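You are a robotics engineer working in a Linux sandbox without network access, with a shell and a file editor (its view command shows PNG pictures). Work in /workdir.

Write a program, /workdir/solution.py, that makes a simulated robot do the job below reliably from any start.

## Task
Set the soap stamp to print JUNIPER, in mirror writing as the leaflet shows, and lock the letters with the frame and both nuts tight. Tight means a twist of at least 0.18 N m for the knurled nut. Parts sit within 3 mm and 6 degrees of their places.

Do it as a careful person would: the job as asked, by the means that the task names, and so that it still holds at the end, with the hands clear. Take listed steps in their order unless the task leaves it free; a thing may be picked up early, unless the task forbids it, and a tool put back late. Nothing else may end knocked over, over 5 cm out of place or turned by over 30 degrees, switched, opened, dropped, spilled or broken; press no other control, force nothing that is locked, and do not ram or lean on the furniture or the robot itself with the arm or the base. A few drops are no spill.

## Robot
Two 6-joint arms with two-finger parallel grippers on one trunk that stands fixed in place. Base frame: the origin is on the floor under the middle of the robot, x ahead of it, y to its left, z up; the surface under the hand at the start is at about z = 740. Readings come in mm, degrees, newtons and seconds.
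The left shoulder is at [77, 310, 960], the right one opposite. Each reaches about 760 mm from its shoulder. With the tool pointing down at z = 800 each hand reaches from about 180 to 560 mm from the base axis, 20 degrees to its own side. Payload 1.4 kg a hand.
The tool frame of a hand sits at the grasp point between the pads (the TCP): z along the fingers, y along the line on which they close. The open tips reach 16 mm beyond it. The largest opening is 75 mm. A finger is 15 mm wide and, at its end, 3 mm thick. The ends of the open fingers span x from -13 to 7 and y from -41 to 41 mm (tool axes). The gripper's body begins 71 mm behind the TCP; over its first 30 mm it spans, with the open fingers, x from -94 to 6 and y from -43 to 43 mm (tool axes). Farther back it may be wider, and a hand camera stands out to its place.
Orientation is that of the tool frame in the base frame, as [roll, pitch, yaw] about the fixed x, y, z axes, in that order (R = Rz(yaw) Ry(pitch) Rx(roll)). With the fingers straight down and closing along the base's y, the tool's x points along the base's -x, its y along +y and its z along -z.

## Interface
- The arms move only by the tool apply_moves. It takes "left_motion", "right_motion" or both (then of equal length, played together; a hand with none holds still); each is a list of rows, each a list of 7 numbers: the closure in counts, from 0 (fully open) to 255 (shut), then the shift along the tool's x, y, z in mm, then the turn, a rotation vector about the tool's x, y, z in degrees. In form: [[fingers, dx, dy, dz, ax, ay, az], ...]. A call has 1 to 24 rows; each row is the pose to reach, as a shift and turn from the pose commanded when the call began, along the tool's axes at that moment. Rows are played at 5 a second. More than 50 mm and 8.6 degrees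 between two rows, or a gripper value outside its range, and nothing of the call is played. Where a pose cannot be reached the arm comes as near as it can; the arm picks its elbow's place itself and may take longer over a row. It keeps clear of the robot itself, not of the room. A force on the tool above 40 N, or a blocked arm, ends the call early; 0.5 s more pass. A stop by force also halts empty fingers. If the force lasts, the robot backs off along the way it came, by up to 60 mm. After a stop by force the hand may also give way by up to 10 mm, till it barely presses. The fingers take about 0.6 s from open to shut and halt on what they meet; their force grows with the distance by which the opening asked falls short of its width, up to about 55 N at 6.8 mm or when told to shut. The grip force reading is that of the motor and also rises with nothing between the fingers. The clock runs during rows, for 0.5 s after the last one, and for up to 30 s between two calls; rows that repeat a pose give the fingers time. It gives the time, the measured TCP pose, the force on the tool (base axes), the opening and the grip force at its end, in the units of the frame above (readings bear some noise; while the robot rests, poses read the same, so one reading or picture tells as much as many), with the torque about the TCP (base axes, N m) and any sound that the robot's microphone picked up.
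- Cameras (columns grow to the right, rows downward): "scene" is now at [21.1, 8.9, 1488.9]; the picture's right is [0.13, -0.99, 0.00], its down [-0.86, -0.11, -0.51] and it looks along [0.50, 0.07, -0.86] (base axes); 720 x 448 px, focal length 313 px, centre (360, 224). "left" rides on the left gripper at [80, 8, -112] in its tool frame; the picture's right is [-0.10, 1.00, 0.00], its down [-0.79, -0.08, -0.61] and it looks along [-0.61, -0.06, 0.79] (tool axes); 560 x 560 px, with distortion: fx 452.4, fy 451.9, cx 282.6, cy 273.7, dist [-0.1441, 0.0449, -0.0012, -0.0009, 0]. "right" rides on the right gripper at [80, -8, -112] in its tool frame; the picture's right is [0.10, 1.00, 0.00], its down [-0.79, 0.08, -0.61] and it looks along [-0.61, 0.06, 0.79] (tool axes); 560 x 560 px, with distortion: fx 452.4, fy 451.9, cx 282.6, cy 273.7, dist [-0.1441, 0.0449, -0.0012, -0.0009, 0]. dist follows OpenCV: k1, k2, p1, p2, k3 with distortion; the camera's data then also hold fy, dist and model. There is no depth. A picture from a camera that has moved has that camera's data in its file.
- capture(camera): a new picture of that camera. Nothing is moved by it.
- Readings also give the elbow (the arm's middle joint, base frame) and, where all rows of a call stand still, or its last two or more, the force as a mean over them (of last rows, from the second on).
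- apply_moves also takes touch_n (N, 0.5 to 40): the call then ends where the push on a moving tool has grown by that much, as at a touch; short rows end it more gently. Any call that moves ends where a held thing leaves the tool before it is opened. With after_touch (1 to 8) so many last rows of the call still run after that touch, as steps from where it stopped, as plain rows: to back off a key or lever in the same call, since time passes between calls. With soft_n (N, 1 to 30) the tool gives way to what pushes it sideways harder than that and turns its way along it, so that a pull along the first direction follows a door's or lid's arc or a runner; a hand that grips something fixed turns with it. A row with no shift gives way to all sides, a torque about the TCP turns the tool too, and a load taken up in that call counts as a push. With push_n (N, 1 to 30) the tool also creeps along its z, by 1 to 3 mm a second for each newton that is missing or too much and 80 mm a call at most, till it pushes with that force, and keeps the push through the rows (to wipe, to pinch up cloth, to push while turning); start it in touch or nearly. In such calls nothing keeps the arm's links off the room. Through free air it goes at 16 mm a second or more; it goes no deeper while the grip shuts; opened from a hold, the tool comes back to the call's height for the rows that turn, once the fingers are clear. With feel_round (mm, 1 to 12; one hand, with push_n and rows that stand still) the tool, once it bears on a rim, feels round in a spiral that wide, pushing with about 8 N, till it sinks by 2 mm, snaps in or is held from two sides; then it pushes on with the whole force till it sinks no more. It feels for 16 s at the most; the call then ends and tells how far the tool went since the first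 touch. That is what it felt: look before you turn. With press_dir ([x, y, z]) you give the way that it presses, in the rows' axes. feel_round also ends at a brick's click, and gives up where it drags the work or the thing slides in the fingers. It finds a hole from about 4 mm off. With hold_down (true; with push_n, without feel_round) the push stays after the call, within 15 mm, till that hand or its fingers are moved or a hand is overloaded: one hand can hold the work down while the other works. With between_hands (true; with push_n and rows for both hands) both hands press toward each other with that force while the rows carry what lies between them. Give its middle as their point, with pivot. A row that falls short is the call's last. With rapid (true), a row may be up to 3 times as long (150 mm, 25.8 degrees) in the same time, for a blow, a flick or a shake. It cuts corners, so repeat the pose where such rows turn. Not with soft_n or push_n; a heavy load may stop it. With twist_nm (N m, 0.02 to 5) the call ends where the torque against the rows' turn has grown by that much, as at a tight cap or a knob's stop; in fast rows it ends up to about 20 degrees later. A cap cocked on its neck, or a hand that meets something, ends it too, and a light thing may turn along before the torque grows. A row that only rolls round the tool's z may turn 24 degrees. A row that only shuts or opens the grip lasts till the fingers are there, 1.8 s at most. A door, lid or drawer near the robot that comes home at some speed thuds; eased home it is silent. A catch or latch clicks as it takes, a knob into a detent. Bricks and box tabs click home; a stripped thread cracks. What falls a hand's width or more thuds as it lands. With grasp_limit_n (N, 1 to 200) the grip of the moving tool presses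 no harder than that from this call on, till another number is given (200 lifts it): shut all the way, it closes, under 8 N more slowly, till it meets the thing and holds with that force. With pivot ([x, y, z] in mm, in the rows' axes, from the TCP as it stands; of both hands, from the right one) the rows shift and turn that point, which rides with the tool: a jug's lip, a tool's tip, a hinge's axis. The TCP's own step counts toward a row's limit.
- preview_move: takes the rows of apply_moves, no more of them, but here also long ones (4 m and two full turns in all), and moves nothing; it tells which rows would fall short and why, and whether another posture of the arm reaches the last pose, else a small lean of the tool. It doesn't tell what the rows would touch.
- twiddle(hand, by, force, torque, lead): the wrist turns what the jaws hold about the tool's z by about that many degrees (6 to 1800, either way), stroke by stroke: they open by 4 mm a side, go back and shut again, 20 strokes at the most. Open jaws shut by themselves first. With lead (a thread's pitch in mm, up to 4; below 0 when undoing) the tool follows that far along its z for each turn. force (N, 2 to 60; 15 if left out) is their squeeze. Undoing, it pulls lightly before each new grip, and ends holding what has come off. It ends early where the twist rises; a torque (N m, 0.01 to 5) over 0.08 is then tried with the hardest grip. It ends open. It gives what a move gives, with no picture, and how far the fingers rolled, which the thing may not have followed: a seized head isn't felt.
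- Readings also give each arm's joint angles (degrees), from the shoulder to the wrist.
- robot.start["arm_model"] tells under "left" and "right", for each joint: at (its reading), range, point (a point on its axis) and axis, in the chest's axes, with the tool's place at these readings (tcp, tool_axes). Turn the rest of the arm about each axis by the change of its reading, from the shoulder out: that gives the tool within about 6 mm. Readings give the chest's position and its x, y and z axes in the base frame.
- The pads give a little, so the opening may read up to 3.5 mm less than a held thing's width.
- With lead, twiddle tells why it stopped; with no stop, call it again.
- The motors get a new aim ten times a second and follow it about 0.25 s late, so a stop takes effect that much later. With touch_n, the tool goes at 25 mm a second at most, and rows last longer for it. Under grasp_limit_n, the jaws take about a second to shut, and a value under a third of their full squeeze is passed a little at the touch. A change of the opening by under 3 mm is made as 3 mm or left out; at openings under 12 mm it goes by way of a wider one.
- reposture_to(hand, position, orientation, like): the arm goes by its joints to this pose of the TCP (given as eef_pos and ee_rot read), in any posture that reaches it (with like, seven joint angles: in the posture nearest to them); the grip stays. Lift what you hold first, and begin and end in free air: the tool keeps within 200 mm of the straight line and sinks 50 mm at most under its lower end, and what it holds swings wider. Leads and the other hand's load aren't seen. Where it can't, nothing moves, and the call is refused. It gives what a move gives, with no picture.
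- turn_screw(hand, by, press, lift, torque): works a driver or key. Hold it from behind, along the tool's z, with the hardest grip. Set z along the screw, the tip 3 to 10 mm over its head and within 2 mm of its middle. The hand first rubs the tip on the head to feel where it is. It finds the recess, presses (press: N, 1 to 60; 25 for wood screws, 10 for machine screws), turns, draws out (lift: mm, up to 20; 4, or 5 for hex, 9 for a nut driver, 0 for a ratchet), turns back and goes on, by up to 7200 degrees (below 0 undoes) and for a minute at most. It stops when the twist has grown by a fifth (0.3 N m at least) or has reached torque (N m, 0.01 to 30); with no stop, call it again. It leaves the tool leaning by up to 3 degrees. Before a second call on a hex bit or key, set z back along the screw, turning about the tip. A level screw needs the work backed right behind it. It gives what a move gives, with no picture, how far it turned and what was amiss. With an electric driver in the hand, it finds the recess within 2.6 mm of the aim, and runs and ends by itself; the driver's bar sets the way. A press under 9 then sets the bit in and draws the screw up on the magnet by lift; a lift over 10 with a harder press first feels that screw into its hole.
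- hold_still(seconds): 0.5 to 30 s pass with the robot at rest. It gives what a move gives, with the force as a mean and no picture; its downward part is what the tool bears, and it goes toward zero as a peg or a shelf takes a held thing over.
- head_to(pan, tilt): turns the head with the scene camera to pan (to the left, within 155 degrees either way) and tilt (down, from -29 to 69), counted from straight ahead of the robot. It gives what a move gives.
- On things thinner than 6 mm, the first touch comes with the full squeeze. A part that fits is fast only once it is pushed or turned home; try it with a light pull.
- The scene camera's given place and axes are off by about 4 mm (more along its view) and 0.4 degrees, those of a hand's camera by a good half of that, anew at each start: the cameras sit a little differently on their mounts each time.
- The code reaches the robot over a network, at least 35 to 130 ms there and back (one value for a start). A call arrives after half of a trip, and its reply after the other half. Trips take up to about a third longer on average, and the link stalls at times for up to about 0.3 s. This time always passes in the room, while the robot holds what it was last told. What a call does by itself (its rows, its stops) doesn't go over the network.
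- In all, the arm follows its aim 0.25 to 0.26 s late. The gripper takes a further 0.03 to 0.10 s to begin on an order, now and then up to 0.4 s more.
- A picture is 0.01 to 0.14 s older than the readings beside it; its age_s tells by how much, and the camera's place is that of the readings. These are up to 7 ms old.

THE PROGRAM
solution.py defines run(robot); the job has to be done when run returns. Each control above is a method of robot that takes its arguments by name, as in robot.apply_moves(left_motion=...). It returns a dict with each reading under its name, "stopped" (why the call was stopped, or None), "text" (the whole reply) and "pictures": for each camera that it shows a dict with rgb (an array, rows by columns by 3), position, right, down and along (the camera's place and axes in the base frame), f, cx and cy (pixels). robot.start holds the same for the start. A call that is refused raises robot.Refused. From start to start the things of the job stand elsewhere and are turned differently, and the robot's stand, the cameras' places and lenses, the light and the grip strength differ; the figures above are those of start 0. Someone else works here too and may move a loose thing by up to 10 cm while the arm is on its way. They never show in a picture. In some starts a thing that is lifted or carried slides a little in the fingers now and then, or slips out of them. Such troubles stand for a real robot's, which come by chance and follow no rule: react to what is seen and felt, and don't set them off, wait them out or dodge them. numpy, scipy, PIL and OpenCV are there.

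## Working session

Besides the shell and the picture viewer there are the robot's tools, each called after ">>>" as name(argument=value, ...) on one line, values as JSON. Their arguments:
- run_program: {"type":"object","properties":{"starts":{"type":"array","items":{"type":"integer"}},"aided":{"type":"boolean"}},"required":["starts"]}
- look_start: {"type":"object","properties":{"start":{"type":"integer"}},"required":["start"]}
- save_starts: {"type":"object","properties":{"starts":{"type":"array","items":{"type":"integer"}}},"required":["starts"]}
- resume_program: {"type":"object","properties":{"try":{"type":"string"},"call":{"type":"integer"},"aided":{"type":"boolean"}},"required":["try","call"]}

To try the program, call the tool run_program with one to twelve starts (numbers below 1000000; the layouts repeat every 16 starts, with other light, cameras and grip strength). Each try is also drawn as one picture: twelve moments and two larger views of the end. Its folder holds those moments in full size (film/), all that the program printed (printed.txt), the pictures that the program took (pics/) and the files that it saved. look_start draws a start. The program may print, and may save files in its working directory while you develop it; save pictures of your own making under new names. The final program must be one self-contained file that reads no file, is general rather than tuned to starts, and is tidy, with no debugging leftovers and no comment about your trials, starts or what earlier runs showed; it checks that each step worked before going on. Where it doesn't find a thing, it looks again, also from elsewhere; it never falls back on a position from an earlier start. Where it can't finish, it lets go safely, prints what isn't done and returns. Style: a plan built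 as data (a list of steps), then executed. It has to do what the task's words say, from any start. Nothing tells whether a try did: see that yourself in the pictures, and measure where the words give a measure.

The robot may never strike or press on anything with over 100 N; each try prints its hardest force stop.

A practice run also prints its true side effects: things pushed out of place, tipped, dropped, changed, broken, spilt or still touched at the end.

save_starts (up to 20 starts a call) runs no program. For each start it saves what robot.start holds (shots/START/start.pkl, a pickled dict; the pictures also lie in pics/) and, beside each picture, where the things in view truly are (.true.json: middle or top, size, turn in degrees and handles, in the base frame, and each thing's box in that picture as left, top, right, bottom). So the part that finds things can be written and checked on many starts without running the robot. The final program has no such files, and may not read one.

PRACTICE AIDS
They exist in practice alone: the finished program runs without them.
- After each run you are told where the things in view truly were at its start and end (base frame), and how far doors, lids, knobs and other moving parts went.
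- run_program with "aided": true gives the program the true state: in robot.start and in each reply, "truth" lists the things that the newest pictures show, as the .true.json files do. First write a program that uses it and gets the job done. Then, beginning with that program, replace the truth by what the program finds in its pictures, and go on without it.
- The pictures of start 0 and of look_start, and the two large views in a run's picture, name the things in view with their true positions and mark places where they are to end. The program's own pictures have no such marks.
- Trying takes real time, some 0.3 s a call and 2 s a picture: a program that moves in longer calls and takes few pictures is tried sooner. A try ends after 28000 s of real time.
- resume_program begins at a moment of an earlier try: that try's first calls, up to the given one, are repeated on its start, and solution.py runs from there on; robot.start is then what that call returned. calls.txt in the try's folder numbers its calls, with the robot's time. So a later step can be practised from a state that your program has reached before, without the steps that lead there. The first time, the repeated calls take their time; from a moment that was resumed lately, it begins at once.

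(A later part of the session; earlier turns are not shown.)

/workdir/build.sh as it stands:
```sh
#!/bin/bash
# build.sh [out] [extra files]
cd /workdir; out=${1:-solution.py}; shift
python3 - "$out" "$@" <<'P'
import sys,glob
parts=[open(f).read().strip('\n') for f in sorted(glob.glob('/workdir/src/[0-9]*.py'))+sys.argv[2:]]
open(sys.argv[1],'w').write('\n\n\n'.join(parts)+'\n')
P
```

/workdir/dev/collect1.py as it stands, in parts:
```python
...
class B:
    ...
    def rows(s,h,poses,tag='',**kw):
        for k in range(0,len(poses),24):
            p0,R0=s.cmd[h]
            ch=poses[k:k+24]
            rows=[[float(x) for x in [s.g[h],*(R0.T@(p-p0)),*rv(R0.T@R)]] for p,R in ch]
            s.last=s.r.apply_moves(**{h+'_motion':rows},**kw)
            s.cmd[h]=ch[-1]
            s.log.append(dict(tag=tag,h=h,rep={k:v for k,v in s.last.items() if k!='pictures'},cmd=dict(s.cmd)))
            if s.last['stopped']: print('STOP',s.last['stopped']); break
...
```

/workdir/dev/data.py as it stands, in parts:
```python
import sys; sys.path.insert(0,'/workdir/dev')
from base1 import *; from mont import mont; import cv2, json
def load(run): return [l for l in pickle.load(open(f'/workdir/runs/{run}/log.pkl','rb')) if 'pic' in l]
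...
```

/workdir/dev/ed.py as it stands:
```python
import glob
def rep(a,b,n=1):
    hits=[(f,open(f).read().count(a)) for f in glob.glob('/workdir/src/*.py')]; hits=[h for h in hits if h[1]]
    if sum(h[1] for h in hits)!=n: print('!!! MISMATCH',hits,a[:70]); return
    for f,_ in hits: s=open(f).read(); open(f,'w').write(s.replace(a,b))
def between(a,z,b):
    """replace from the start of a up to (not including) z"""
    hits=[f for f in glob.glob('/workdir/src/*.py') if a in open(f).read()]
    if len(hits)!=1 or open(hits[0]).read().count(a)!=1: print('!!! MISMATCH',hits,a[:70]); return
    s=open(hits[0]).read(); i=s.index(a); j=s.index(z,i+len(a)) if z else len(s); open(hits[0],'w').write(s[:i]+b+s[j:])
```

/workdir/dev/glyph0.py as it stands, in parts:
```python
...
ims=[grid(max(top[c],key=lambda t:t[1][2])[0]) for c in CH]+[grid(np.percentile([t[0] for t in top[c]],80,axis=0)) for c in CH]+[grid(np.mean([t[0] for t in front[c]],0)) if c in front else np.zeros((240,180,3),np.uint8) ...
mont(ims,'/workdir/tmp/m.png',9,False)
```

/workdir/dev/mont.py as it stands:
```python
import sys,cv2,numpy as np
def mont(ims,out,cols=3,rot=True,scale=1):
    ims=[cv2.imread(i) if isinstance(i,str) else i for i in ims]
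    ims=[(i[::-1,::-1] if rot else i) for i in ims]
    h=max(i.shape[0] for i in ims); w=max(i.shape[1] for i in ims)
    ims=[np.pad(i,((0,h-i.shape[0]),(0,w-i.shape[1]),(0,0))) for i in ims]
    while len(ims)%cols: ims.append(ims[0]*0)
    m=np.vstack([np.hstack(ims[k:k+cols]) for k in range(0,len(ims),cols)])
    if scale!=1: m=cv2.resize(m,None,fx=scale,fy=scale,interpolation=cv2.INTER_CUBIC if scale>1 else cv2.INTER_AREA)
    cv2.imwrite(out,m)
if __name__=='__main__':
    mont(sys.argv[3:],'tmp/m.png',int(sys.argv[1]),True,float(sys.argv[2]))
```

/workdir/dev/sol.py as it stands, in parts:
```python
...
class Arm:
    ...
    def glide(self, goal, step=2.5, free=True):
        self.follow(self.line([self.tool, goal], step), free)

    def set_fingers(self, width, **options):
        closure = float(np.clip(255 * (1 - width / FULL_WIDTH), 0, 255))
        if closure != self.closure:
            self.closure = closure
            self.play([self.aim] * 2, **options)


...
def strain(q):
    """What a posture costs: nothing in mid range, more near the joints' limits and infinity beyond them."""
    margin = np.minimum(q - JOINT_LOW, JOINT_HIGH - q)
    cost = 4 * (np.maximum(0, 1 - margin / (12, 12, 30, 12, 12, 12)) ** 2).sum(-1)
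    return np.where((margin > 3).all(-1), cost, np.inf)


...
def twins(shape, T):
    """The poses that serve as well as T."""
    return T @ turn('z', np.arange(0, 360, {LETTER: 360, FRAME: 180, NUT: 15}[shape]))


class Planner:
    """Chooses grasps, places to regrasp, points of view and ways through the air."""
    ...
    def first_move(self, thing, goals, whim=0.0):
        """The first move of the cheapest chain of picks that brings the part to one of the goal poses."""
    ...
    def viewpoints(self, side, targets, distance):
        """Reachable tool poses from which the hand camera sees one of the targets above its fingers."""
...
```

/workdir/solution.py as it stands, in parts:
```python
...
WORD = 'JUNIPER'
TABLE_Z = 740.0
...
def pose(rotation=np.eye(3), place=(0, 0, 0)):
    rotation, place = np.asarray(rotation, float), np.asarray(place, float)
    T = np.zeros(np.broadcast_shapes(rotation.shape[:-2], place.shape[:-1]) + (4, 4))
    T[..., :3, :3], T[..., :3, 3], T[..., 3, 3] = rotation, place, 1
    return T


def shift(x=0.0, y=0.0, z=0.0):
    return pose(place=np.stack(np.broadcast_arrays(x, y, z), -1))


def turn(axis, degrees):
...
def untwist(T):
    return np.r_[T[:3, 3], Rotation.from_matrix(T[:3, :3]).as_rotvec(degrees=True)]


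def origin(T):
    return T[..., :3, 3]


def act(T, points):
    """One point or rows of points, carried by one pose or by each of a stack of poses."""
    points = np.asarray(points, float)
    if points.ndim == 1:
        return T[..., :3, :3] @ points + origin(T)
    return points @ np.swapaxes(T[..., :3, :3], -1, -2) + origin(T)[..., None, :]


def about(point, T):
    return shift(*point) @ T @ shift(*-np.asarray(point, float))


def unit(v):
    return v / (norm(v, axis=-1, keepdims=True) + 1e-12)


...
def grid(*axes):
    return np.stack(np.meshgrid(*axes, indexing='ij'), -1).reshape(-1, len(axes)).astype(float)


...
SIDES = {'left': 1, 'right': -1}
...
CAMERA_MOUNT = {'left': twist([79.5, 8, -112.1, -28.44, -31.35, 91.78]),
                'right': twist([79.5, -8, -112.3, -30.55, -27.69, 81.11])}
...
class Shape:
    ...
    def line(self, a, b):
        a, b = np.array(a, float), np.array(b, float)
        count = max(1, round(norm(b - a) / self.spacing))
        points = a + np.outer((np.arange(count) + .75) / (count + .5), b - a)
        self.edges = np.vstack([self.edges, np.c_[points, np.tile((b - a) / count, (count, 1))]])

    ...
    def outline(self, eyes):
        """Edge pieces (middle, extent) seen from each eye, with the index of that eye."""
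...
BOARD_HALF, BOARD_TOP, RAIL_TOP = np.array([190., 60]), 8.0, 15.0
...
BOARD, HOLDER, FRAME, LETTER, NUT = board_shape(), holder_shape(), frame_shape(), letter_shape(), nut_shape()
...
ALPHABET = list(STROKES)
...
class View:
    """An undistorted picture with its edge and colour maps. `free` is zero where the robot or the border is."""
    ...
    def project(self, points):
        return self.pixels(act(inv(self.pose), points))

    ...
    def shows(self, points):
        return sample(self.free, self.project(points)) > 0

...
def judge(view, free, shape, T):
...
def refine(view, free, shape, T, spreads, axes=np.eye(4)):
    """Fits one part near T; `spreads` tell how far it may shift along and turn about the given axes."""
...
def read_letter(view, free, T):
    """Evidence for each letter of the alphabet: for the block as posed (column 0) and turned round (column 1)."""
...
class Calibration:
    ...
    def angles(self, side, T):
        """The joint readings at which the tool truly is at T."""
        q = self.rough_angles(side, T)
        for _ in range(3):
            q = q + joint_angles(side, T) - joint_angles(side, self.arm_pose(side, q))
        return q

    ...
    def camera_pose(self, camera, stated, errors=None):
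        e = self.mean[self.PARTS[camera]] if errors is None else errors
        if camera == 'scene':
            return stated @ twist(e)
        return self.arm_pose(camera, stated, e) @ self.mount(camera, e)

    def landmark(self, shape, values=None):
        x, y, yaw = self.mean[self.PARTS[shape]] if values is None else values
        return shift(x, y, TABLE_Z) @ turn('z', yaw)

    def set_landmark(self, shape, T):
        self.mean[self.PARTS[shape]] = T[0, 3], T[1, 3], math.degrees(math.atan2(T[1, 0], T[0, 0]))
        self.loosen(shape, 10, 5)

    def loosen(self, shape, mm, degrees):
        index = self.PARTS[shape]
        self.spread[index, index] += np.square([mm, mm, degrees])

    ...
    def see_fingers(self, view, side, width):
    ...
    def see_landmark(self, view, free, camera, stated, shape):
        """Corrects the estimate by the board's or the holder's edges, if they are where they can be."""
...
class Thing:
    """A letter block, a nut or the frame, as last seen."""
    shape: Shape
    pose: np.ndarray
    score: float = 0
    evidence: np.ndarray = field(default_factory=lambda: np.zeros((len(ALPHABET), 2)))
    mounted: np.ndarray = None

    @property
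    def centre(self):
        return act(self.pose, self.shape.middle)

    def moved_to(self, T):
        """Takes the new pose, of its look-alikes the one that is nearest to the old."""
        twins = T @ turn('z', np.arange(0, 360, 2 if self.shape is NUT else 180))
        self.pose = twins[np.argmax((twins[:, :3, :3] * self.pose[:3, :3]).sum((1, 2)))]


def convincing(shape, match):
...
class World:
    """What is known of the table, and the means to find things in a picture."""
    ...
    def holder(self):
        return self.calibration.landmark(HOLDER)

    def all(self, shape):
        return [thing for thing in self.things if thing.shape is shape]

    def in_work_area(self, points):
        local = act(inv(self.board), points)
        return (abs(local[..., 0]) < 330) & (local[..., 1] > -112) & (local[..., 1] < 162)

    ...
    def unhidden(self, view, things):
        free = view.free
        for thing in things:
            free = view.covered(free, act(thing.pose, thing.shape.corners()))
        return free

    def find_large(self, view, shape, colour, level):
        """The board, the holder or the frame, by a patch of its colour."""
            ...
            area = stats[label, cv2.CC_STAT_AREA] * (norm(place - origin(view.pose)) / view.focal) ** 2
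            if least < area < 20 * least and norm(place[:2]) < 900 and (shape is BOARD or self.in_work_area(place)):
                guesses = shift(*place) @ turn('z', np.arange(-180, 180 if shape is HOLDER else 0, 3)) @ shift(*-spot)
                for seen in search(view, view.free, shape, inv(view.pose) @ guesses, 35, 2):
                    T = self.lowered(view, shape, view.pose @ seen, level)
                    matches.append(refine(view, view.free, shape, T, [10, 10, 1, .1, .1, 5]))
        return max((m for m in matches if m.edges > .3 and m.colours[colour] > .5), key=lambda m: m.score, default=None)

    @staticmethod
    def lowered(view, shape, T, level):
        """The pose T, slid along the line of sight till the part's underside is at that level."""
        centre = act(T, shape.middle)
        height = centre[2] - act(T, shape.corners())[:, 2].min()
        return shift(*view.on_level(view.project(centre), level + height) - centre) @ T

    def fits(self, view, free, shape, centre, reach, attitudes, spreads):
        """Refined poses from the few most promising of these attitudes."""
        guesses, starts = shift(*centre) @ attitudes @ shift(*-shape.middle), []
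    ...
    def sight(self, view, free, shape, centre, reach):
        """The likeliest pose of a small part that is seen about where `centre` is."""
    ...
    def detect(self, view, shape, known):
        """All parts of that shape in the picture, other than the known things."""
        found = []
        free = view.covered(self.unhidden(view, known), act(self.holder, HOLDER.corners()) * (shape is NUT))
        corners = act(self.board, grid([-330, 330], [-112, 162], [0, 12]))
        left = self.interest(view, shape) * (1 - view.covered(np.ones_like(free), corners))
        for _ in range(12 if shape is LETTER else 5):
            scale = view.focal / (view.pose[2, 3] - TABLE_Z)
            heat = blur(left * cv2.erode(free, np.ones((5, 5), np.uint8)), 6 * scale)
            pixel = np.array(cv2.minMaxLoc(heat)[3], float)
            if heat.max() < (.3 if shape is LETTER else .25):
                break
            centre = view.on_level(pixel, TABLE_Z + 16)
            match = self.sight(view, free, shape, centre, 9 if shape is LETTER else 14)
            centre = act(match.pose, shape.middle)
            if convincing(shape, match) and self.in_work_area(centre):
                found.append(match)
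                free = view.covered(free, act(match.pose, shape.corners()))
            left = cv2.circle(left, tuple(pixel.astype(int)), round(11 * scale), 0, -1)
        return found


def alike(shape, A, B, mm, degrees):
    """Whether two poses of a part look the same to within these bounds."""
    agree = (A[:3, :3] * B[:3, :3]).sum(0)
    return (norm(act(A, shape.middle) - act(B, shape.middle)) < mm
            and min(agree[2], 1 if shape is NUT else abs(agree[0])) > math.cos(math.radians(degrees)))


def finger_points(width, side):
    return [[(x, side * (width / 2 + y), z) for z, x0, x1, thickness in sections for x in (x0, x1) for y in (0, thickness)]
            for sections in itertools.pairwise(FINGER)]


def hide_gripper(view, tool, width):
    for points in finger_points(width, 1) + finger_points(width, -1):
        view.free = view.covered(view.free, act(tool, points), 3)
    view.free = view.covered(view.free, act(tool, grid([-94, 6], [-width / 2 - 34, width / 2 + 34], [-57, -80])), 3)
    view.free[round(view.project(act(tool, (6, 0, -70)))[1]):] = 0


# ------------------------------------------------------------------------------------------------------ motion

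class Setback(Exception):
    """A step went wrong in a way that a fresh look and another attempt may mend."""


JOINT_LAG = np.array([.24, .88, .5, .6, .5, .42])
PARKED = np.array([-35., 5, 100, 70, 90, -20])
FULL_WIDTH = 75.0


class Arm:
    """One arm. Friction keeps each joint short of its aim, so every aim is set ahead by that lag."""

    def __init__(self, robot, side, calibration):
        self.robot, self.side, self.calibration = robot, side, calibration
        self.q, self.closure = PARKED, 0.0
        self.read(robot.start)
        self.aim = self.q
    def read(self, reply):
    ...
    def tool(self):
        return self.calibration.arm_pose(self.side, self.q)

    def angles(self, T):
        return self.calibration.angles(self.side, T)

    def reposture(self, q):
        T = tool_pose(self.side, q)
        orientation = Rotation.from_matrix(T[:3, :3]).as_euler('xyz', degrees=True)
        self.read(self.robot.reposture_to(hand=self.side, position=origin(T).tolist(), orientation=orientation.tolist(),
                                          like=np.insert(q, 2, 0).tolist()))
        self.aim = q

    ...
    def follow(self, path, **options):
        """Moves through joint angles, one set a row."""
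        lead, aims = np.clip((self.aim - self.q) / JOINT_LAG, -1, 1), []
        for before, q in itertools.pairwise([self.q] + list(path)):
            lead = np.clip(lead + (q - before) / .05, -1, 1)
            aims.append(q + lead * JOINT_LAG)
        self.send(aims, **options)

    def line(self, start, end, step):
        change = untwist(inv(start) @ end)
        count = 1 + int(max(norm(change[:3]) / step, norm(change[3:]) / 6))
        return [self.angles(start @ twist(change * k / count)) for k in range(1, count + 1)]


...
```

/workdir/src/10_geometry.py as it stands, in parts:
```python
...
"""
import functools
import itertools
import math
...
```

```bash
cd /workdir; cat > src/75_lookout.py <<'P'
# ----------------------------------------------------------------------------------------------------- looking

WORK_AREA = grid(np.arange(-260, 261, 20), np.arange(-100, 141, 20), [15])


class Lookout:
    """Moves the cameras about and keeps the world up to date."""

    def __init__(self, robot):
        self.robot, self.world = robot, World()
        self.calibration, self.planner = self.world.calibration, Planner(self.world)
        self.arms = {side: Arm(robot, side, self.calibration) for side in SIDES}
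        self.postures = {side: [] for side in SIDES}

    def go(self, arm, q, load=None):
        """Takes one arm to these joint angles, with the other one out of the way."""
        for other in self.arms.values():
            if other is not arm and abs(other.q - PARKED).max() > 5:
                self.park(other)
        if not arm.aim_known:
            arm.reposture(arm.q)
        held = load and inv(arm.tool) @ load.pose
        arm.follow(self.planner.way(arm, q, load))
        if load:
            load.pose = arm.tool @ held

    def park(self, arm):
        if not arm.aim_known:
            arm.reposture(arm.q)
        arm.follow(self.planner.way(arm, PARKED))

    def overview(self):
        """Finds the board, the holder and the frame with the head's camera."""
        world, calibration = self.world, self.calibration
        for arm in self.arms.values():
            arm.reposture(PARKED) if arm.tool[2, 3] > 900 else self.park(arm)
        for head in [None, (0, 62), (20, 56), (-15, 56), (10, 68)]:
            if head:
                self.robot.head_to(pan=head[0], tilt=head[1])
            view = View(self.robot.capture(camera='scene')['pictures']['scene'])
            stated = view.pose
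            for shape, colour in [(BOARD, 'wood'), (HOLDER, 'red')]:
                match = world.find_large(view, shape, colour, TABLE_Z)
                if match is None:
                    break
                with world.riding_along():
                    calibration.set_landmark(shape, match.pose)
                    calibration.see_landmark(view, view.free, 'scene', stated, shape)
            else:
                world.find_frame(view)
                return
        raise Setback('the board and the holder are not in sight')

    def look(self, arm, load=None):
        """A picture from the hand, placed by the board and the holder in it."""
        view, calibration = View(self.robot.capture(camera=arm.side)['pictures'][arm.side]), self.calibration
        if arm.closure == 0 and len(self.postures[arm.side]) < 3:
            calibration.see_fingers(view, arm.side, FULL_WIDTH)
        self.postures[arm.side].append(arm.q)
        view.pose = calibration.camera_pose(arm.side, arm.q)
        hide_gripper(view, arm.tool, arm.width)
        held, free = load and inv(arm.tool) @ load.pose, self.world.unhidden(view, self.world.things)
        with self.world.riding_along():
            view.landmarks = {shape: calibration.see_landmark(view, free, arm.side, arm.q, shape)
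                              for shape in (BOARD, HOLDER)}
        if load:
            load.pose = arm.tool @ held
        return view

    def look_at(self, points, weights, distance, sides=SIDES, liking=None):
        """Looks from a new angle at as many of the points as can be; `liking` rates the camera's places."""
        targets = points[self.planner.chance.choice(len(points), min(12, len(points)), False, weights / sum(weights))]
        options = []
        for side in sides:
            tools, q = self.planner.viewpoints(side, targets, distance)
            cameras = tools @ CAMERA_MOUNT[side]
            x, y, depth = np.moveaxis(act(inv(cameras), points), -1, 0)
            shown = (abs(x) < np.where(y < -.13 * depth, .55, .18) * depth) & (abs(y / depth + .15) < .4) & (depth < 430)
            novelty = np.min([norm(q - seen, axis=1) for seen in self.postures[side][-6:]] + [np.full(len(q), 60)], 0)
            gain = shown @ weights * novelty / (600 + abs(q - self.arms[side].q).sum(1) + 150 * strain(q))
            gain = gain * (liking(origin(cameras)) if liking else 1)
            options += [(gain[k], side, q[k]) for k in np.argsort(-gain)[:1]]
        if not options:
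            raise Setback('there is no point of view within reach')
        _, side, q = max(options, key=lambda option: option[0])
        self.go(self.arms[side], q)
        self.arms[side].set_fingers(FULL_WIDTH)
        return self.look(self.arms[side])

    def survey(self):
        """Shows each hand the board from several sides, which tells its errors, and notes what lies about."""
        self.overview()
        weights, views = np.where((abs(WORK_AREA[:, :2] - (0, 30)) < (200, 110)).all(1), 1, .5), []
        for side in SIDES:
            weights = weights ** .3
            for _ in range(4):
                points = act(self.world.board, WORK_AREA)
                view = self.look_at(points, weights, 310, [side])
                weights = weights * np.where(view.shows(points), .4, 1)
                views.append((view, inv(self.world.board) @ view.pose))
        for view, from_board in views:
            view.pose = self.world.board @ from_board
            self.world.notice(view)

    def search(self, find, name):
        """Looks about till `find` gives a thing."""
        weights = np.ones(len(WORK_AREA))
        for distance in [310, 310, 280, 280, 250, 250, 220, 220, 220, 220]:
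            if find():
                break
            points = act(self.world.board, WORK_AREA)
            view = self.look_at(points, weights, distance)
            self.world.notice(view)
            weights = weights * np.where(view.shows(points), .15, 1)
        if not find():
            raise Setback(f'{name} is not in sight')
        return find()

    def identified(self, char):
        """The block with this letter, looked at till it is sure which one it is and which way it faces."""
        for _ in range(10):
            thing, doubtful = self.search(lambda: self.world.block(char), f'letter {char}')
            if doubtful is None:
                break

            def shows_faces(cameras):
                toward = unit(act(inv(doubtful.pose), cameras) - LETTER.middle)
                return (.1 + np.minimum(abs(toward[:, 1]), .7) + np.clip(toward[:, 2], 0, .7)) ** 3

            self.world.notice(self.look_at(doubtful.centre[None], np.ones(1), 205, liking=shows_faces))
        return thing
P
cd dev; python3 - <<'P'
from ed import *
rep("import functools\n","import contextlib\nimport functools\n")
rep("    mounted: np.ndarray = None\n","    base: Shape = BOARD\n")
rep("""    def in_work_area(self, points):""",'''    @contextlib.contextmanager
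    def riding_along(self):
        """Keeps the things in their places relative to the board or the holder while those are placed anew."""
        before = {shape: inv(self.calibration.landmark(shape)) for shape in (BOARD, HOLDER)}
        yield
        for thing in self.things:
            thing.pose = self.calibration.landmark(thing.base) @ before[thing.base] @ thing.pose

    def loose(self, shape):
        return [thing for thing in self.all(shape) if thing.base is BOARD]

    def block(self, char):
        """The likeliest block with this letter, and a block that needs a closer look to be sure of that, if any."""
        blocks, column = self.all(LETTER), ALPHABET.index(char)
        scores = np.array([thing.evidence.max(1) - np.median(thing.evidence.max(1)) for thing in blocks]
                          + [np.zeros(len(ALPHABET))] * (len(ALPHABET) - len(blocks)))

        def assigned():
            rows, columns = linear_sum_assignment(scores, maximize=True)
            return rows[columns == column][0], scores[rows, columns].sum()

        row, total = assigned()
        if row >= len(blocks):
            return None
        thing, scores[row, column] = blocks[row], -100
        rival, second = assigned()
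        facing = thing.evidence[column] @ (1, -1)
        if facing < 0:
            thing.pose, thing.evidence = thing.pose @ turn('z', 180), thing.evidence[:, ::-1]
        if abs(facing) < .25:
            return thing, thing
        if total - second < .5:
            return thing, min([thing] + blocks[rival:rival + 1], key=lambda block: block.evidence.max())
        return thing, None

    def in_work_area(self, points):''')
rep("""    @staticmethod
    def lowered(""",'''    def find_frame(self, view):
        match = None if self.all(FRAME) else self.find_large(view, FRAME, 'blue', TABLE_Z + RAIL_TOP)
        if match and match.shown > .7:
            self.things.append(Thing(FRAME, match.pose))

    @staticmethod
    def lowered(''')
rep("""            if convincing(shape, match) and self.in_work_area(centre):
                found.append(match)
                free""","""            if convincing(shape, match) and self.in_work_area(centre):
                found.append(match)
                free""")
rep("""        return found


def alike""",'''        return found

    def revisit(self, view, thing):
        """Places a thing anew if the picture shows its place well, or forgets it if it is gone; True if it was seen."""
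        shape, free = thing.shape, self.unhidden(view, [other for other in self.things if other is not thing])
        far = norm(thing.centre - origin(view.pose))
        if far > 450 or judge(view, free, shape, thing.pose).shown < (.4 if shape is FRAME else .7):
            return False
        if shape is FRAME:
            matches = [refine(view, free, shape, self.lowered(view, shape, view.pose @ seen, thing.pose[2, 3]),
                              [5, 5, 2, .5, .5, 4]) for seen in
                       search(view, free, shape, inv(view.pose) @ thing.pose @ turn('z', np.arange(-6, 7)), 12, 2)]
            match = max(matches, key=lambda m: m.score)
        else:
            match = refine(view, free, shape, thing.pose, [3, 3, .3, .3, .3, 5])
            if match.edges < .68 or match.score < .8 * thing.score or not thing.score:
                match = max(match, self.sight(view, free, shape, thing.centre, 10), key=lambda m: m.score)
        if not convincing(shape, match):
            self.things.remove(thing)
            return False
        if alike(shape, match.pose, thing.pose, 10, 15) or match.score > .75 * thing.score:
            thing.moved_to(match.pose)
            thing.score = match.score
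            if shape is LETTER:
                thing.evidence = thing.evidence + read_letter(view, free, thing.pose)
            return True
        thing.score *= .75
        return False

    def notice(self, view):
        """Brings all loose things in the picture up to date; gives those that were seen."""
        seen = [thing for thing in list(self.things) if thing.base is BOARD and self.revisit(view, thing)]
        self.find_frame(view)
        for shape in (LETTER, NUT):
            for match in self.detect(view, shape, self.things):
                thing = Thing(shape, match.pose, match.score)
                if match.shown > .8 and all(norm(thing.centre - other.centre) > 11 for other in self.all(shape)):
                    if shape is LETTER:
                        thing.evidence = read_letter(view, view.free, thing.pose)
                    self.things.append(thing)
        return seen


def alike''')
P
cat > dbg.py <<'P'
import pickle, time, os, traceback
cv2.setNumThreads(1)
np.set_printoptions(suppress=True,precision=2,linewidth=190)
LOGF=open('log.txt','w'); STATE={'n':0,'calls':0}
def log(*a): print(f"[{STATE['calls']} {STATE.get('t',0):.0f}s]",*a,file=LOGF,flush=True)
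class Spy:
    def __init__(s,r): s.r=r; s.start=r.start; s.Refused=r.Refused
    def __getattr__(s,n):
        f=getattr(s.r,n)
        def g(**k):
            x=f(**k); STATE['calls']+=1; STATE['t']=x.get('time_s',STATE.get('t',0)); STATE['last']=x
            if 'truth' in x and n=='capture': STATE['truth']=x['truth']
            extra={a:b for a,b in x.items() if a not in s.start and a not in('truth','stopped','text')}
            if x.get('stopped') or (extra and n!='capture' and any('mean' not in e for e in extra)): log('  ',n,x.get('stopped'),extra)
            return x
        return g
def overlay(v,items,name):
    im=cv2.resize(v.rgb[:500,:,::-1],None,fx=2,fy=2,interpolation=cv2.INTER_CUBIC)
    for sh,T in items:
        P=sh.outline(origin(inv(T)@v.pose)[None])[0]
        for a,b in zip(v.project(act(T,P[:,:3]-P[:,3:]*.2))*2+.5,v.project(act(T,P[:,:3]+P[:,3:]*.2))*2+.5):
            cv2.line(im,tuple((a*16).clip(-1e5,1e5).astype(int)),tuple((b*16).clip(-1e5,1e5).astype(int)),(0,255,0),1,cv2.LINE_AA,4)
    cv2.imwrite(name,im,[cv2.IMWRITE_JPEG_QUALITY,88])
def show(job,v):
    w=job.world; overlay(v,[(BOARD,w.board),(HOLDER,w.holder)]+[(t.shape,t.pose) for t in w.things],f"v{STATE['calls']:04d}.jpg")
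def truth(key):
    T=STATE.get('truth',[]); return [(t['name'][:8],t['centre'],t.get('yaw'),t.get('tilt')) for t in T if any(k in t['name'] for k in key.split(','))]
P
cat > x1.py <<'P'
def pick(job,thing,m):
    w=job.world; arm=job.arms[m.side]
    job.go(arm,arm.angles(shift(z=45)@thing.pose@m.grasp)); arm.set_fingers(m.width+FINGER_ROOM+2); arm.glide(shift(z=22)@thing.pose@m.grasp,5)
    v=job.look(arm); c=thing.centre; ok=w.revisit(v,thing); show(job,v); log('hover',ok,thing.centre-c)
    G=thing.pose@m.grasp; arm.glide(G); log('at',untwist(inv(G)@arm.tool),arm.lag,arm.sag)
    for _ in range(3): arm.follow([arm.angles(G)]); log(' settle',untwist(inv(G)@arm.tool))
    arm.set_fingers(0,grasp_limit_n=30); log('grip',arm.width,arm.reply[m.side+'_gripper_force'],arm.force)
    held=inv(arm.tool)@thing.pose; arm.glide(shift(z=35)@G,7); thing.pose=arm.tool@held
    return arm
def inhand(job,arm,thing):
    v=job.look(arm,thing); m=refine(v,v.free,thing.shape,thing.pose,[1.5,1.5,1,1,3,3],arm.tool); log('inhand',untwist(inv(thing.pose)@m.pose),m.edges,[(round(x.edges,2),round(x.shown,2)) for x in v.landmarks.values()]); thing.pose=m.pose; show(job,v)
    log('   rel',untwist(inv(job.world.holder)@thing.pose)); return inv(thing.pose)@arm.tool
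def run(robot):
    robot=Spy(robot); job=Lookout(robot); w=job.world; t0=time.process_time()
    job.survey(); log('survey',len(w.all(LETTER)),len(w.all(NUT)),len(w.all(FRAME)),time.process_time()-t0)
    for ch in WORD:
        b=w.block(ch); log(ch,b and (b[0].centre,b[0].evidence[ALPHABET.index(ch)],b[1] is None))
    for i,ch in enumerate('JU'):
        th=job.identified(ch); goals=lambda:w.holder@shift((3-i)*12+1.5,0,15.5)@turn('x',[7])
        m=job.planner.first_move(th,goals()); arm=pick(job,th,m)
        job.go(arm,arm.angles(shift(z=30)@goals()[0]@shift(-5,0,0)@m.grasp),th)
        H=lambda x,y,z:w.holder@shift((3-i)*12+1.5+x,-12.6+y,19+z)@turn('x',7)@shift(0,12,0)
        g=inhand(job,arm,th)
        for p,fr in [((-5,3,6),True),((-4,2,-4),False),((-4,-1.5,-7.5),False),((1,0,-6),False)]:
            arm.glide(H(*p)@g,1.5,fr); th.pose=arm.tool@inv(g); log('step',p,act(inv(w.holder)@th.pose,[0,-12,0])-[(3-i)*12+1.5,-12.6,19],arm.force); job.calibration.loosen(HOLDER,.5,.3); g=inhand(job,arm,th)
        arm.set_fingers(28); arm.glide(shift(z=30)@arm.tool,6); th.base=HOLDER; v=job.look(arm); th.pose=refine(v,v.free,LETTER,th.pose,[2,2,2,5,5,5]).pose; show(job,v); log('final',untwist(inv(w.holder)@th.pose),truth('holder,letter '+ch.lower()))
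    th=w.all(NUT)[0]; S=lambda z:w.holder@shift(-68,0,z)
    m=job.planner.first_move(th,twins(NUT,S(41))); arm=pick(job,th,m)
    opts=twins(NUT,S(41)); k=np.argmin([np.nan_to_num(abs(arm.angles(T@m.grasp)[5]),nan=999) for T in opts]); Z=turn('z',15*k)
    job.go(arm,arm.angles(S(65)@Z@m.grasp),th); g=inhand(job,arm,th)
    arm.glide(S(45)@Z@g,2); th.pose=arm.tool@inv(g); g=inhand(job,arm,th)
    for _ in range(3): arm.follow([arm.angles(S(43)@Z@g)]); log(' settle',origin(inv(S(43))@arm.tool@inv(g)))
    arm.glide(S(35)@Z@g,1,False); th.pose=arm.tool@inv(g); log(arm.force); g=inhand(job,arm,th); log(truth('holder,nut'))
    for k in range(5):
        r=robot.twiddle(hand=arm.side,by=720,force=20,torque=.22,lead=1.0); arm.read(r); log(r['text'])
        job.calibration.loosen(HOLDER,3,3); v=job.look(arm); show(job,v); log(truth('holder,nut'))
    arm.aim=arm.q; arm.closure=255*(1-arm.width/75); arm.glide(shift(z=50)@arm.tool,6); job.look(arm); log(truth('holder,nut'),time.process_time()-t0)
P
cd ..; ./build.sh solution.py dev/dbg.py dev/x1.py
```

```text
(no output)
```

>>> run_program(starts=[11], aided=true)

```text
start 11: the program ran to its end; ended at 196 s after 100 calls; force stops 0; side effects: none; picture: runs/012_start11/film.png
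truly, at the start (base frame, mm): type holder middle [476.0, 212.0, 760.0], turned -89.0 degrees; letter j type block middle [307.0, 342.0, 760.0], turned -33.0 degrees; letter u type block middle [282.0, 132.0, 752.0], turned 179.0 degrees; letter n type block middle [281.0, 298.0, 752.0], turned 60.0 degrees; letter i type block middle [319.0, 26.0, 760.0], turned -90.0 degrees; letter p type block middle [280.0, 206.0, 752.0], turned -67.0 degrees; letter e type block middle [284.0, 245.0, 752.0], turned 176.0 degrees; letter r type block middle [365.0, 314.0, 760.0], turned -167.0 degrees; locking frame middle [386.0, 190.0, 759.0], turned -90.0 degrees; knurled nut middle [426.0, 381.0, 750.0], turned 91.0 degrees; knurled nut middle [383.0, 50.0, 758.0], turned 90.0 degrees; letter a type block middle [319.0, 272.0, 760.0], turned -90.0 degrees; letter l type block middle [319.0, 149.0, 760.0], turned -90.0 degrees; type board middle [355.0, 190.0, 747.0], turned -90.0 degrees; gift tray middle [465.0, -170.0, 754.0], turned -90.0 degrees; face cloth middle [411.0, 540.0, 760.0], its own corners [[498.0, 575.0, 772.0], [422.0, 500.0, 742.0], [486.0, 497.0, 747.0], [295.0, 637.0, 750.0]], 28% lying open
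truly, at the end (base frame, mm): type holder middle [476.0, 212.0, 760.0], turned -89.0 degrees; letter j type block middle [477.0, 177.0, 766.0], turned -89.0 degrees; letter u type block middle [480.0, 192.0, 769.0], turned -89.0 degrees; letter n type block middle [281.0, 298.0, 752.0], turned 60.0 degrees; letter i type block middle [319.0, 26.0, 760.0], turned -90.0 degrees; letter p type block middle [280.0, 206.0, 752.0], turned -67.0 degrees; letter e type block middle [284.0, 245.0, 752.0], turned 176.0 degrees; letter r type block middle [365.0, 314.0, 760.0], turned -167.0 degrees; locking frame middle [386.0, 190.0, 759.0], turned -90.0 degrees; knurled nut middle [492.0, 312.0, 750.0], turned 29.0 degrees; knurled nut middle [383.0, 50.0, 758.0], turned 90.0 degrees; leaflet middle [626.0, 190.0, 873.0], turned -90.0 degrees; letter a type block middle [319.0, 272.0, 760.0], turned -90.0 degrees; type board middle [355.0, 190.0, 747.0], turned -90.0 degrees; letter l type block middle [319.0, 149.0, 760.0], turned -90.0 degrees; slatted soap dish middle [562.0, 493.0, 749.0], turned -90.0 degrees
```

```bash
cd /workdir; cat runs/012*/log.txt | cut -c1-260 | grep -v '^right_\|^chest\|^head\|elbow'
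```

```text
[4 7s]    apply_moves None {"left joints allow a turn about the tool's z of": [60.0, -180.0]}
[6 13s]    apply_moves None {"left joints allow a turn about the tool's z of": [130.0, -110.0]}
[8 16s]    apply_moves None {"left joints allow a turn about the tool's z of": [180.0, -60.0]}
[10 21s]    apply_moves None {"left joints allow a turn about the tool's z of": [60.0, -180.0]}
[12 25s]    apply_moves None {"left joints allow a turn about the tool's z of": [100.0, -140.0]}
[13 29s]    apply_moves None {"right joints allow a turn about the tool's z of": [70.0, -170.0]}
[15 34s]    apply_moves None {"right joints allow a turn about the tool's z of": [70.0, -170.0]}
[17 40s]    apply_moves None {"right joints allow a turn about the tool's z of": [140.0, -90.0]}
[18 41s]    apply_moves None {"right joints allow a turn about the tool's z of": [150.0, -80.0]}
[20 44s]    apply_moves None {"right joints allow a turn about the tool's z of": [150.0, -90.0]}
[21 44s] survey 9 2 1 20.972891248
[21 44s] J (array([305.27, 346.12, 760.55]), array([3.54, 0.36]), True)
[21 44s] U (array([281.33, 135.76, 752.52]), array([3.94, 1.53]), True)
[21 44s] N (array([279.46, 302.16, 752.52]), array([7.19, 6.5 ]), True)
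[21 44s] I (array([318.66,  29.39, 760.56]), array([6.64, 6.04]), True)
[21 44s] P (array([278.9 , 209.75, 752.46]), array([9.24, 1.39]), True)
[21 44s] E (array([282.17, 248.98, 752.51]), array([4.18, 2.06]), True)
[21 44s] R (array([363.84, 318.12, 760.5 ]), array([4.29, 2.76]), True)
[22 63s]    apply_moves None {"right joints allow a turn about the tool's z of": [140.0, -100.0]}
[23 65s]    apply_moves None {"left joints allow a turn about the tool's z of": [80.0, -160.0]}
[24 67s]    apply_moves None {'left_mean force': [0.7, 0.52, 0.96], 'right_mean force': [0.38, 0.12, -1.83], "left joints allow a turn about the tool's z of": [80.0, -160.0]}
[25 68s]    apply_moves None {"left joints allow a turn about the tool's z of": [80.0, -160.0]}
[26 68s] hover True [ 0.08 -0.35 -0.08]
[27 71s]    apply_moves None {"left joints allow a turn about the tool's z of": [80.0, -160.0]}
[27 71s] at [ 0.13 -0.07 -0.19 -0.05  0.02 -0.17] [0.18 0.79 0.52 0.72 0.48 0.44] [-0.23 -0.06 -0.3  -0.   -0.11 -0.23]
[28 72s]    apply_moves None {"left joints allow a turn about the tool's z of": [80.0, -160.0]}
[28 72s]  settle [-2.53  1.75 -0.88  0.09 -0.58  0.21]
[29 73s]    apply_moves None {"left joints allow a turn about the tool's z of": [80.0, -160.0]}
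[29 73s]  settle [ 1.67 -0.   -0.19  0.01  0.48 -0.1 ]
[30 74s]    apply_moves None {"left joints allow a turn about the tool's z of": [80.0, -160.0]}
[30 74s]  settle [-0.49 -0.19 -0.48 -0.02 -0.22 -0.03]
[31 76s]    apply_moves None {'left_mean force': [1.58, 0.1, -0.39], 'right_mean force': [0.46, -0.23, -1.49], "left joints allow a turn about the tool's z of": [80.0, -160.0]}
[31 76s] grip 17.3 26.7 [1.7 0.6 0.1]
[32 77s]    apply_moves None {"left joints allow a turn about the tool's z of": [80.0, -160.0]}
[33 80s]    apply_moves None {"left joints allow a turn about the tool's z of": [50.0, -190.0]}
[34 80s] inhand [ 0.02 -0.2   0.01 -0.04 -0.23 -0.28] 0.08283770700923858 [(np.float64(0.95), np.float64(0.19)), (np.float64(0.81), np.float64(0.57))]
[34 80s]    rel [30.11  2.81 44.76  7.33 -0.55  0.43]
[35 84s]    apply_moves None {"left joints allow a turn about the tool's z of": [50.0, -190.0]}
[35 84s] step (-5, 3, 6) [-4.02  2.46  6.21] [-3.1  1.5  0.9]
[36 84s] inhand [0.   0.62 0.03 0.07 0.7  0.24] 0.1422290972306869 [(np.float64(0.93), np.float64(0.18)), (np.float64(0.78), np.float64(0.53))]
[36 84s]    rel [32.71  1.95 26.92  7.12  0.7   0.01]
[37 86s]    apply_moves None {"left joints allow a turn about the tool's z of": [50.0, -190.0]}
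[37 86s] step (-4, 2, -4) [-5.19  3.61 -0.31] [-0.3 -0.2  2.6]
[38 86s] inhand [ 0.01  0.14  0.03 -0.01  0.35 -0.15] 0.16452964456204408 [(np.float64(0.9), np.float64(0.17)), (np.float64(0.78), np.float64(0.51))]
[38 86s]    rel [33.31  2.36 20.13  7.11  0.6  -0.38]
[39 88s]    apply_moves None {"left joints allow a turn about the tool's z of": [50.0, -190.0]}
[39 88s] step (-4, -1.5, -7.5) [-4.29  3.33 -0.16] [ 3.  -1.6  2.5]
[40 88s] inhand [-0.13 -0.11  0.01  0.01  0.17  0.26] 0.10926789198328916 [(np.float64(0.93), np.float64(0.17)), (np.float64(0.78), np.float64(0.51))]
[40 88s]    rel [33.11  2.24 20.32  7.86  0.37  0.17]
[41 91s]    apply_moves None {"left joints allow a turn about the tool's z of": [50.0, -190.0]}
[41 91s] step (1, 0, -6) [-2.52  0.65 -2.91] [-3.7  2.2  1.4]
[42 91s] inhand [-0.15 -0.29  0.02 -0.06  0.31 -0.68] 0.2079105942322579 [(np.float64(0.93), np.float64(0.16)), (np.float64(0.77), np.float64(0.5))]
[42 91s]    rel [34.29  0.39 17.84  7.21  0.98 -0.48]
[43 92s]    apply_moves None {'left_mean force': [-3.46, 2.6, 1.4], 'right_mean force': [0.68, -0.24, -0.87], "left joints allow a turn about the tool's z of": [50.0, -190.0]}
[44 94s]    apply_moves None {"left joints allow a turn about the tool's z of": [50.0, -190.0]}
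[45 94s] final [35.33 -0.5  16.85  1.17  0.58  0.43] [('type hol', [476.0, 212.0, 760.0], -89.0, 0), ('letter j', [477.0, 176.0, 766.0], -89.0, 0)]
[46 99s]    apply_moves None {"left joints allow a turn about the tool's z of": [160.0, -90.0]}
[47 100s]    apply_moves None {'left_mean force': [1.77, -0.39, -0.8], 'right_mean force': [0.25, -0.19, -0.93], "left joints allow a turn about the tool's z of": [160.0, -90.0]}
[48 102s]    apply_moves None {"left joints allow a turn about the tool's z of": [160.0, -90.0]}
[49 102s] hover True [ 0.06 -1.03 -0.03]
[50 104s]    apply_moves None {"left joints allow a turn about the tool's z of": [160.0, -90.0]}
[50 104s] at [0.49 0.22 1.03 0.15 0.47 0.34] [0.07 0.62 0.56 0.69 0.34 0.31] [-0.07 -0.01 -0.16  0.16  0.13  0.07]
[51 105s]    apply_moves None {"left joints allow a turn about the tool's z of": [160.0, -90.0]}
[51 105s]  settle [-0.53  0.75  1.14 -0.18  0.06 -0.15]
[52 106s]    apply_moves None {"left joints allow a turn about the tool's z of": [160.0, -90.0]}
[52 106s]  settle [ 2.22  0.96  0.74 -0.23  0.56  0.25]
[53 107s]    apply_moves None {"left joints allow a turn about the tool's z of": [160.0, -80.0]}
[53 107s]  settle [-2.78 -2.1  -1.29  0.2  -0.64 -0.17]
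[54 109s]    apply_moves None {'left_mean force': [0.66, -0.43, -0.54], 'right_mean force': [0.74, -0.19, -0.44], "left joints allow a turn about the tool's z of": [160.0, -80.0]}
[54 109s] grip 17.3 28.1 [-0.1 -0.1 -0.4]
[55 110s]    apply_moves None {"left joints allow a turn about the tool's z of": [160.0, -90.0]}
[56 116s]    apply_moves None {"left joints allow a turn about the tool's z of": [220.0, -20.0]}
[57 117s]    apply_moves None {"left joints allow a turn about the tool's z of": [220.0, -10.0]}
[58 117s] inhand [-0.91 -0.09 -0.26 -0.04 -0.68  0.27] 0.5348364329045971 [(np.float64(0.87), np.float64(0.18)), (np.float64(0.73), np.float64(0.55))]
[58 117s]    rel [21.89 -7.45 41.93  6.32 -1.05 -0.52]
[59 121s]    apply_moves None {"left joints allow a turn about the tool's z of": [220.0, -10.0]}
[59 121s] step (-5, 3, 6) [-4.43  1.68  6.74] [-3.   0.9  0. ]
[60 121s] inhand [-0.04 -1.34 -0.41 -0.13 -0.63 -0.25] 0.402671486470938 [(np.float64(0.9), np.float64(0.16)), (np.float64(0.78), np.float64(0.54))]
[60 121s]    rel [20.35 -0.42 26.29  6.3  -0.71 -0.3 ]
[61 123s]    apply_moves None {"left joints allow a turn about the tool's z of": [230.0, -10.0]}
[61 123s] step (-4, 2, -4) [-4.81  4.29 -0.17] [0.  1.3 1.4]
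[62 123s] inhand [ 0.39 -0.09 -0.33  0.06 -1.3   0.71] 0.4078568512030419 [(np.float64(0.88), np.float64(0.16)), (np.float64(0.78), np.float64(0.52))]
[62 123s]    rel [20.11  3.75 20.04  7.07 -1.72  0.82]
[63 126s]    apply_moves None {"left joints allow a turn about the tool's z of": [220.0, -10.0]}
[63 126s] step (-4, -1.5, -7.5) [-5.21  3.54 -3.64] [2.4 1.5 4.3]
[64 126s] inhand [ 1.12 -0.95 -0.17  0.03 -3.34 -0.29] 0.35855393346942155 [(np.float64(0.91), np.float64(0.16)), (np.float64(0.77), np.float64(0.54))]
[64 126s]    rel [21.28  1.99 16.67  7.53 -4.18 -0.01]
[65 128s]    apply_moves None {"left joints allow a turn about the tool's z of": [230.0, -10.0]}
[65 128s] step (1, 0, -6) [-3.45  2.37 -3.45] [-3.7  1.   2.7]
[66 128s] inhand [ 0.12 -0.01 -0.3   0.14 -0.65 -0.45] 0.3648394938617719 [(np.float64(0.89), np.float64(0.16)), (np.float64(0.71), np.float64(0.54))]
[66 128s]    rel [21.76  1.83 16.91  7.59 -0.39 -0.08]
[67 130s]    apply_moves None {'left_mean force': [-0.93, 0.96, 1.26], 'right_mean force': [0.61, -0.53, -0.71], "left joints allow a turn about the tool's z of": [230.0, -10.0]}
[68 131s]    apply_moves None {"left joints allow a turn about the tool's z of": [230.0, -10.0]}
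[69 131s] final [21.43  2.27 17.35 11.58 -1.27  2.4 ] [('type hol', [476.0, 212.0, 760.0], -89.0, 0), ('letter u', [480.0, 192.0, 769.0], -89.0, 17)]
[70 137s]    apply_moves None {"left joints allow a turn about the tool's z of": [140.0, -100.0]}
[71 138s]    apply_moves None {'left_mean force': [-3.36, -1.04, 0.3], 'right_mean force': [0.59, -0.58, -0.5], "left joints allow a turn about the tool's z of": [140.0, -100.0]}
[72 140s]    apply_moves None {"left joints allow a turn about the tool's z of": [140.0, -100.0]}
[73 140s] hover True [ 0.92  0.3  -2.78]
[74 144s]    apply_moves None {"left joints allow a turn about the tool's z of": [140.0, -100.0]}
[74 144s] at [ 3.39  1.3   1.37 -0.15  0.92 -0.13] [0.18 0.98 0.32 0.43 0.33 0.31] [ 0.11 -0.31  0.08 -0.51  0.14  0.06]
[75 144s]    apply_moves None {"left joints allow a turn about the tool's z of": [140.0, -100.0]}
[75 144s]  settle [-0.67 -0.33 -0.48  0.01 -0.18  0.14]
[76 145s]    apply_moves None {"left joints allow a turn about the tool's z of": [140.0, -100.0]}
[76 145s]  settle [-0.62  1.17  0.66  0.14 -0.08 -0.26]
[77 146s]    apply_moves None {"left joints allow a turn about the tool's z of": [140.0, -100.0]}
[77 146s]  settle [ 0.86  0.57 -0.53 -0.17  0.21  0.15]
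[78 148s]    apply_moves None {'left_mean force': [2.28, 0.83, -0.72], 'right_mean force': [0.79, -0.34, -0.53], "left joints allow a turn about the tool's z of": [140.0, -100.0]}
[78 148s] grip 23.4 28.7 [1.7 0.5 0.1]
[79 150s]    apply_moves None {"left joints allow a turn about the tool's z of": [140.0, -100.0]}
[80 152s]    apply_moves None {"left joints allow a turn about the tool's z of": [120.0, -110.0]}
[81 152s] inhand [ 0.01  1.26  0.95  0.36 -0.79  0.  ] 0.6606378922316937 [(np.float64(0.93), np.float64(0.05)), (np.float64(0.67), np.float64(0.7))]
[81 152s]    rel [-69.82   1.36  64.89   1.13  -0.81  61.05]
[82 155s]    apply_moves None {"left joints allow a turn about the tool's z of": [120.0, -110.0]}
[83 155s] inhand [-0.93 -0.38 -0.65  0.56 -0.78  0.01] 0.7043591227630416 [(np.float64(0.58), np.float64(0.03)), (np.float64(0.65), np.float64(0.64))]
[83 155s]    rel [-68.41   4.57  43.45   1.4   -1.1   59.91]
[84 156s]    apply_moves None {"left joints allow a turn about the tool's z of": [120.0, -110.0]}
[84 156s]  settle [-0.11 -1.11  0.14]
[85 157s]    apply_moves None {"left joints allow a turn about the tool's z of": [120.0, -110.0]}
[85 157s]  settle [-0.75  2.4   0.76]
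[86 158s]    apply_moves None {"left joints allow a turn about the tool's z of": [120.0, -110.0]}
[86 158s]  settle [ 0.51 -2.6  -2.04]
[87 160s]    apply_moves None {"left joints allow a turn about the tool's z of": [120.0, -110.0]}
[87 160s] [-0.4  1.   4.1]
[88 160s] inhand [ 0.07  0.08 -0.3   0.06  0.09  0.02] 0.7510252371845035 [(np.float64(0.69), np.float64(0.13)), (np.float64(0.63), np.float64(0.63))]
[88 160s]    rel [-68.24  -3.02  38.87  -0.34   0.43  60.08]
[88 160s] [('type hol', [476.0, 212.0, 760.0], -89.0, 0), ('knurled ', [472.0, 280.0, 791.0], 68.0, 2), ('knurled ', [383.0, 50.0, 758.0], 90.0, 0)]
[89 182s]    twiddle the grip shut on nothing {'left_mean force': [-2.42, 0.55, 0.28], 'right_mean force': [0.37, -0.24, -0.45], 'fingers rolled': 100.0, 'strokes': 2}
[89 182s] time_s: 181.7
left_eef_pos: [474.8, 283.9, 797.7]
left_ee_rot: [-177.4, 2.1, 79.7]
left_wrist_force: [-2.4, 0.3, 0.5]
left_mean force: [-2.42, 0.55, 0.28]
left_moment: [-0.02, 0.0, -0.04]
left_width: 0.0
left_gripper_force: 34.8
left_joint angles: [7.5, 42.4, 0.0, 88.6, 51.6, 88.0, -92.9]
fingers rolled: 100.0
strokes: 2
stopped: the grip shut on nothing
[90 182s] [('type hol', [476.0, 212.0, 760.0], -89.0, 0), ('knurled ', [492.0, 312.0, 750.0], 29.0, 180), ('knurled ', [383.0, 50.0, 758.0], 90.0, 0)]
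[91 184s]    twiddle the jaws are shut, and hold nothing {'left_mean force': [-1.85, 0.27, 0.34], 'right_mean force': [0.41, -0.32, -0.17], 'fingers rolled': 0.0, 'strokes': 0}
[91 184s] time_s: 184.3
left_eef_pos: [474.9, 283.8, 797.7]
left_ee_rot: [-177.5, 2.1, 79.7]
left_wrist_force: [-0.9, 1.3, 0.8]
left_mean force: [-1.85, 0.27, 0.34]
left_moment: [0.03, 0.0, -0.01]
left_width: 0.0
left_gripper_force: 34.9
left_joint angles: [7.5, 42.4, 0.0, 88.6, 51.6, 88.0, -92.9]
fingers rolled: 0.0
strokes: 0
stopped: the jaws are shut, and hold nothing
[92 184s] [('type hol', [476.0, 212.0, 760.0], -89.0, 0), ('knurled ', [492.0, 312.0, 750.0], 29.0, 180), ('knurled ', [383.0, 50.0, 758.0], 90.0, 0)]
[93 187s]    twiddle the jaws are shut, and hold nothing {'left_mean force': [-1.87, 0.4, 0.13], 'right_mean force': [0.49, -0.33, -0.16], 'fingers rolled': 0.0, 'strokes': 0}
[93 187s] time_s: 187.0
left_eef_pos: [475.0, 283.8, 797.7]
left_ee_rot: [-177.5, 2.1, 79.7]
left_wrist_force: [-1.6, 0.0, 0.1]
left_mean force: [-1.87, 0.4, 0.13]
left_moment: [0.01, 0.0, 0.01]
left_width: 0.0
left_gripper_force: 34.4
left_joint angles: [7.5, 42.4, 0.0, 88.6, 51.6, 88.0, -92.9]
fingers rolled: 0.0
strokes: 0
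stopped: the jaws are shut, and hold nothing
[94 187s] [('type hol', [476.0, 212.0, 760.0], -89.0, 0), ('knurled ', [492.0, 312.0, 750.0], 29.0, 180), ('knurled ', [383.0, 50.0, 758.0], 90.0, 0)]
[95 190s]    twiddle the jaws are shut, and hold nothing {'left_mean force': [-1.76, 0.47, 0.29], 'right_mean force': [0.59, -0.3, -0.32], 'fingers rolled': 0.0, 'strokes': 0}
[95 190s] time_s: 189.7
left_eef_pos: [475.0, 283.8, 797.7]
left_ee_rot: [-177.5, 2.1, 79.7]
left_wrist_force: [-1.6, 0.6, -0.1]
left_mean force: [-1.76, 0.47, 0.29]
left_moment: [0.0, 0.0, 0.0]
left_width: 0.0
left_gripper_force: 34.4
left_joint angles: [7.5, 42.5, 0.0, 88.5, 51.6, 88.0, -92.9]
fingers rolled: 0.0
strokes: 0
stopped: the jaws are shut, and hold nothing
[96 190s] [('type hol', [476.0, 212.0, 760.0], -89.0, 0), ('knurled ', [492.0, 312.0, 750.0], 29.0, 180), ('knurled ', [383.0, 50.0, 758.0], 90.0, 0)]
[97 192s]    twiddle the jaws are shut, and hold nothing {'left_mean force': [-1.7, 0.33, 0.32], 'right_mean force': [0.23, -0.23, -0.34], 'fingers rolled': 0.0, 'strokes': 0}
[97 192s] time_s: 192.3
left_eef_pos: [475.1, 283.8, 797.7]
left_ee_rot: [-177.5, 2.1, 79.7]
left_wrist_force: [-2.6, 0.5, 0.0]
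left_mean force: [-1.7, 0.33, 0.32]
left_moment: [-0.02, 0.0, 0.0]
left_width: 0.0
left_gripper_force: 34.4
left_joint angles: [7.5, 42.5, 0.0, 88.5, 51.6, 88.0, -92.9]
fingers rolled: 0.0
strokes: 0
stopped: the jaws are shut, and hold nothing
[98 192s] [('type hol', [476.0, 212.0, 760.0], -89.0, 0), ('knurled ', [492.0, 312.0, 750.0], 29.0, 180), ('knurled ', [383.0, 50.0, 758.0], 90.0, 0)]
[99 195s]    apply_moves None {"left joints allow a turn about the tool's z of": [20.0, -220.0]}
[100 195s] [('type hol', [476.0, 212.0, 760.0], -89.0, 0), ('knurled ', [492.0, 312.0, 750.0], 29.0, 180), ('knurled ', [383.0, 50.0, 758.0], 90.0, 0)] 30.718246096
```

```bash
cd /workdir; cat > dev/m.py <<'P'
# m.py run cols "x0,y0,x1,y1" scale ids...
import sys,cv2,glob; sys.path.insert(0,'/workdir/dev')
from mont import mont
x0,y0,x1,y1=map(int,sys.argv[3].split(',')); ims=[]
for k in sys.argv[5:]:
    r=sys.argv[1]
    if ':' in k: s,k=k.split(':'); r=r+'_start'+s
    else: r+='*'
    f=glob.glob(f'/workdir/runs/{r}/v{int(k):04d}.jpg')[0]; im=cv2.imread(f)[y0:y1,x0:x1].copy(); cv2.putText(im,f.split('start')[1][:-4],(4,20),0,.7,(0,255,255),2); ims.append(im)
mont(ims,'/workdir/tmp/m.png',int(sys.argv[2]),False,float(sys.argv[4]))
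P
python3 dev/m.py 012 4 380,230,860,710 .75 26 34 38 45 58 66 83 88
```

```text
(no output)
```

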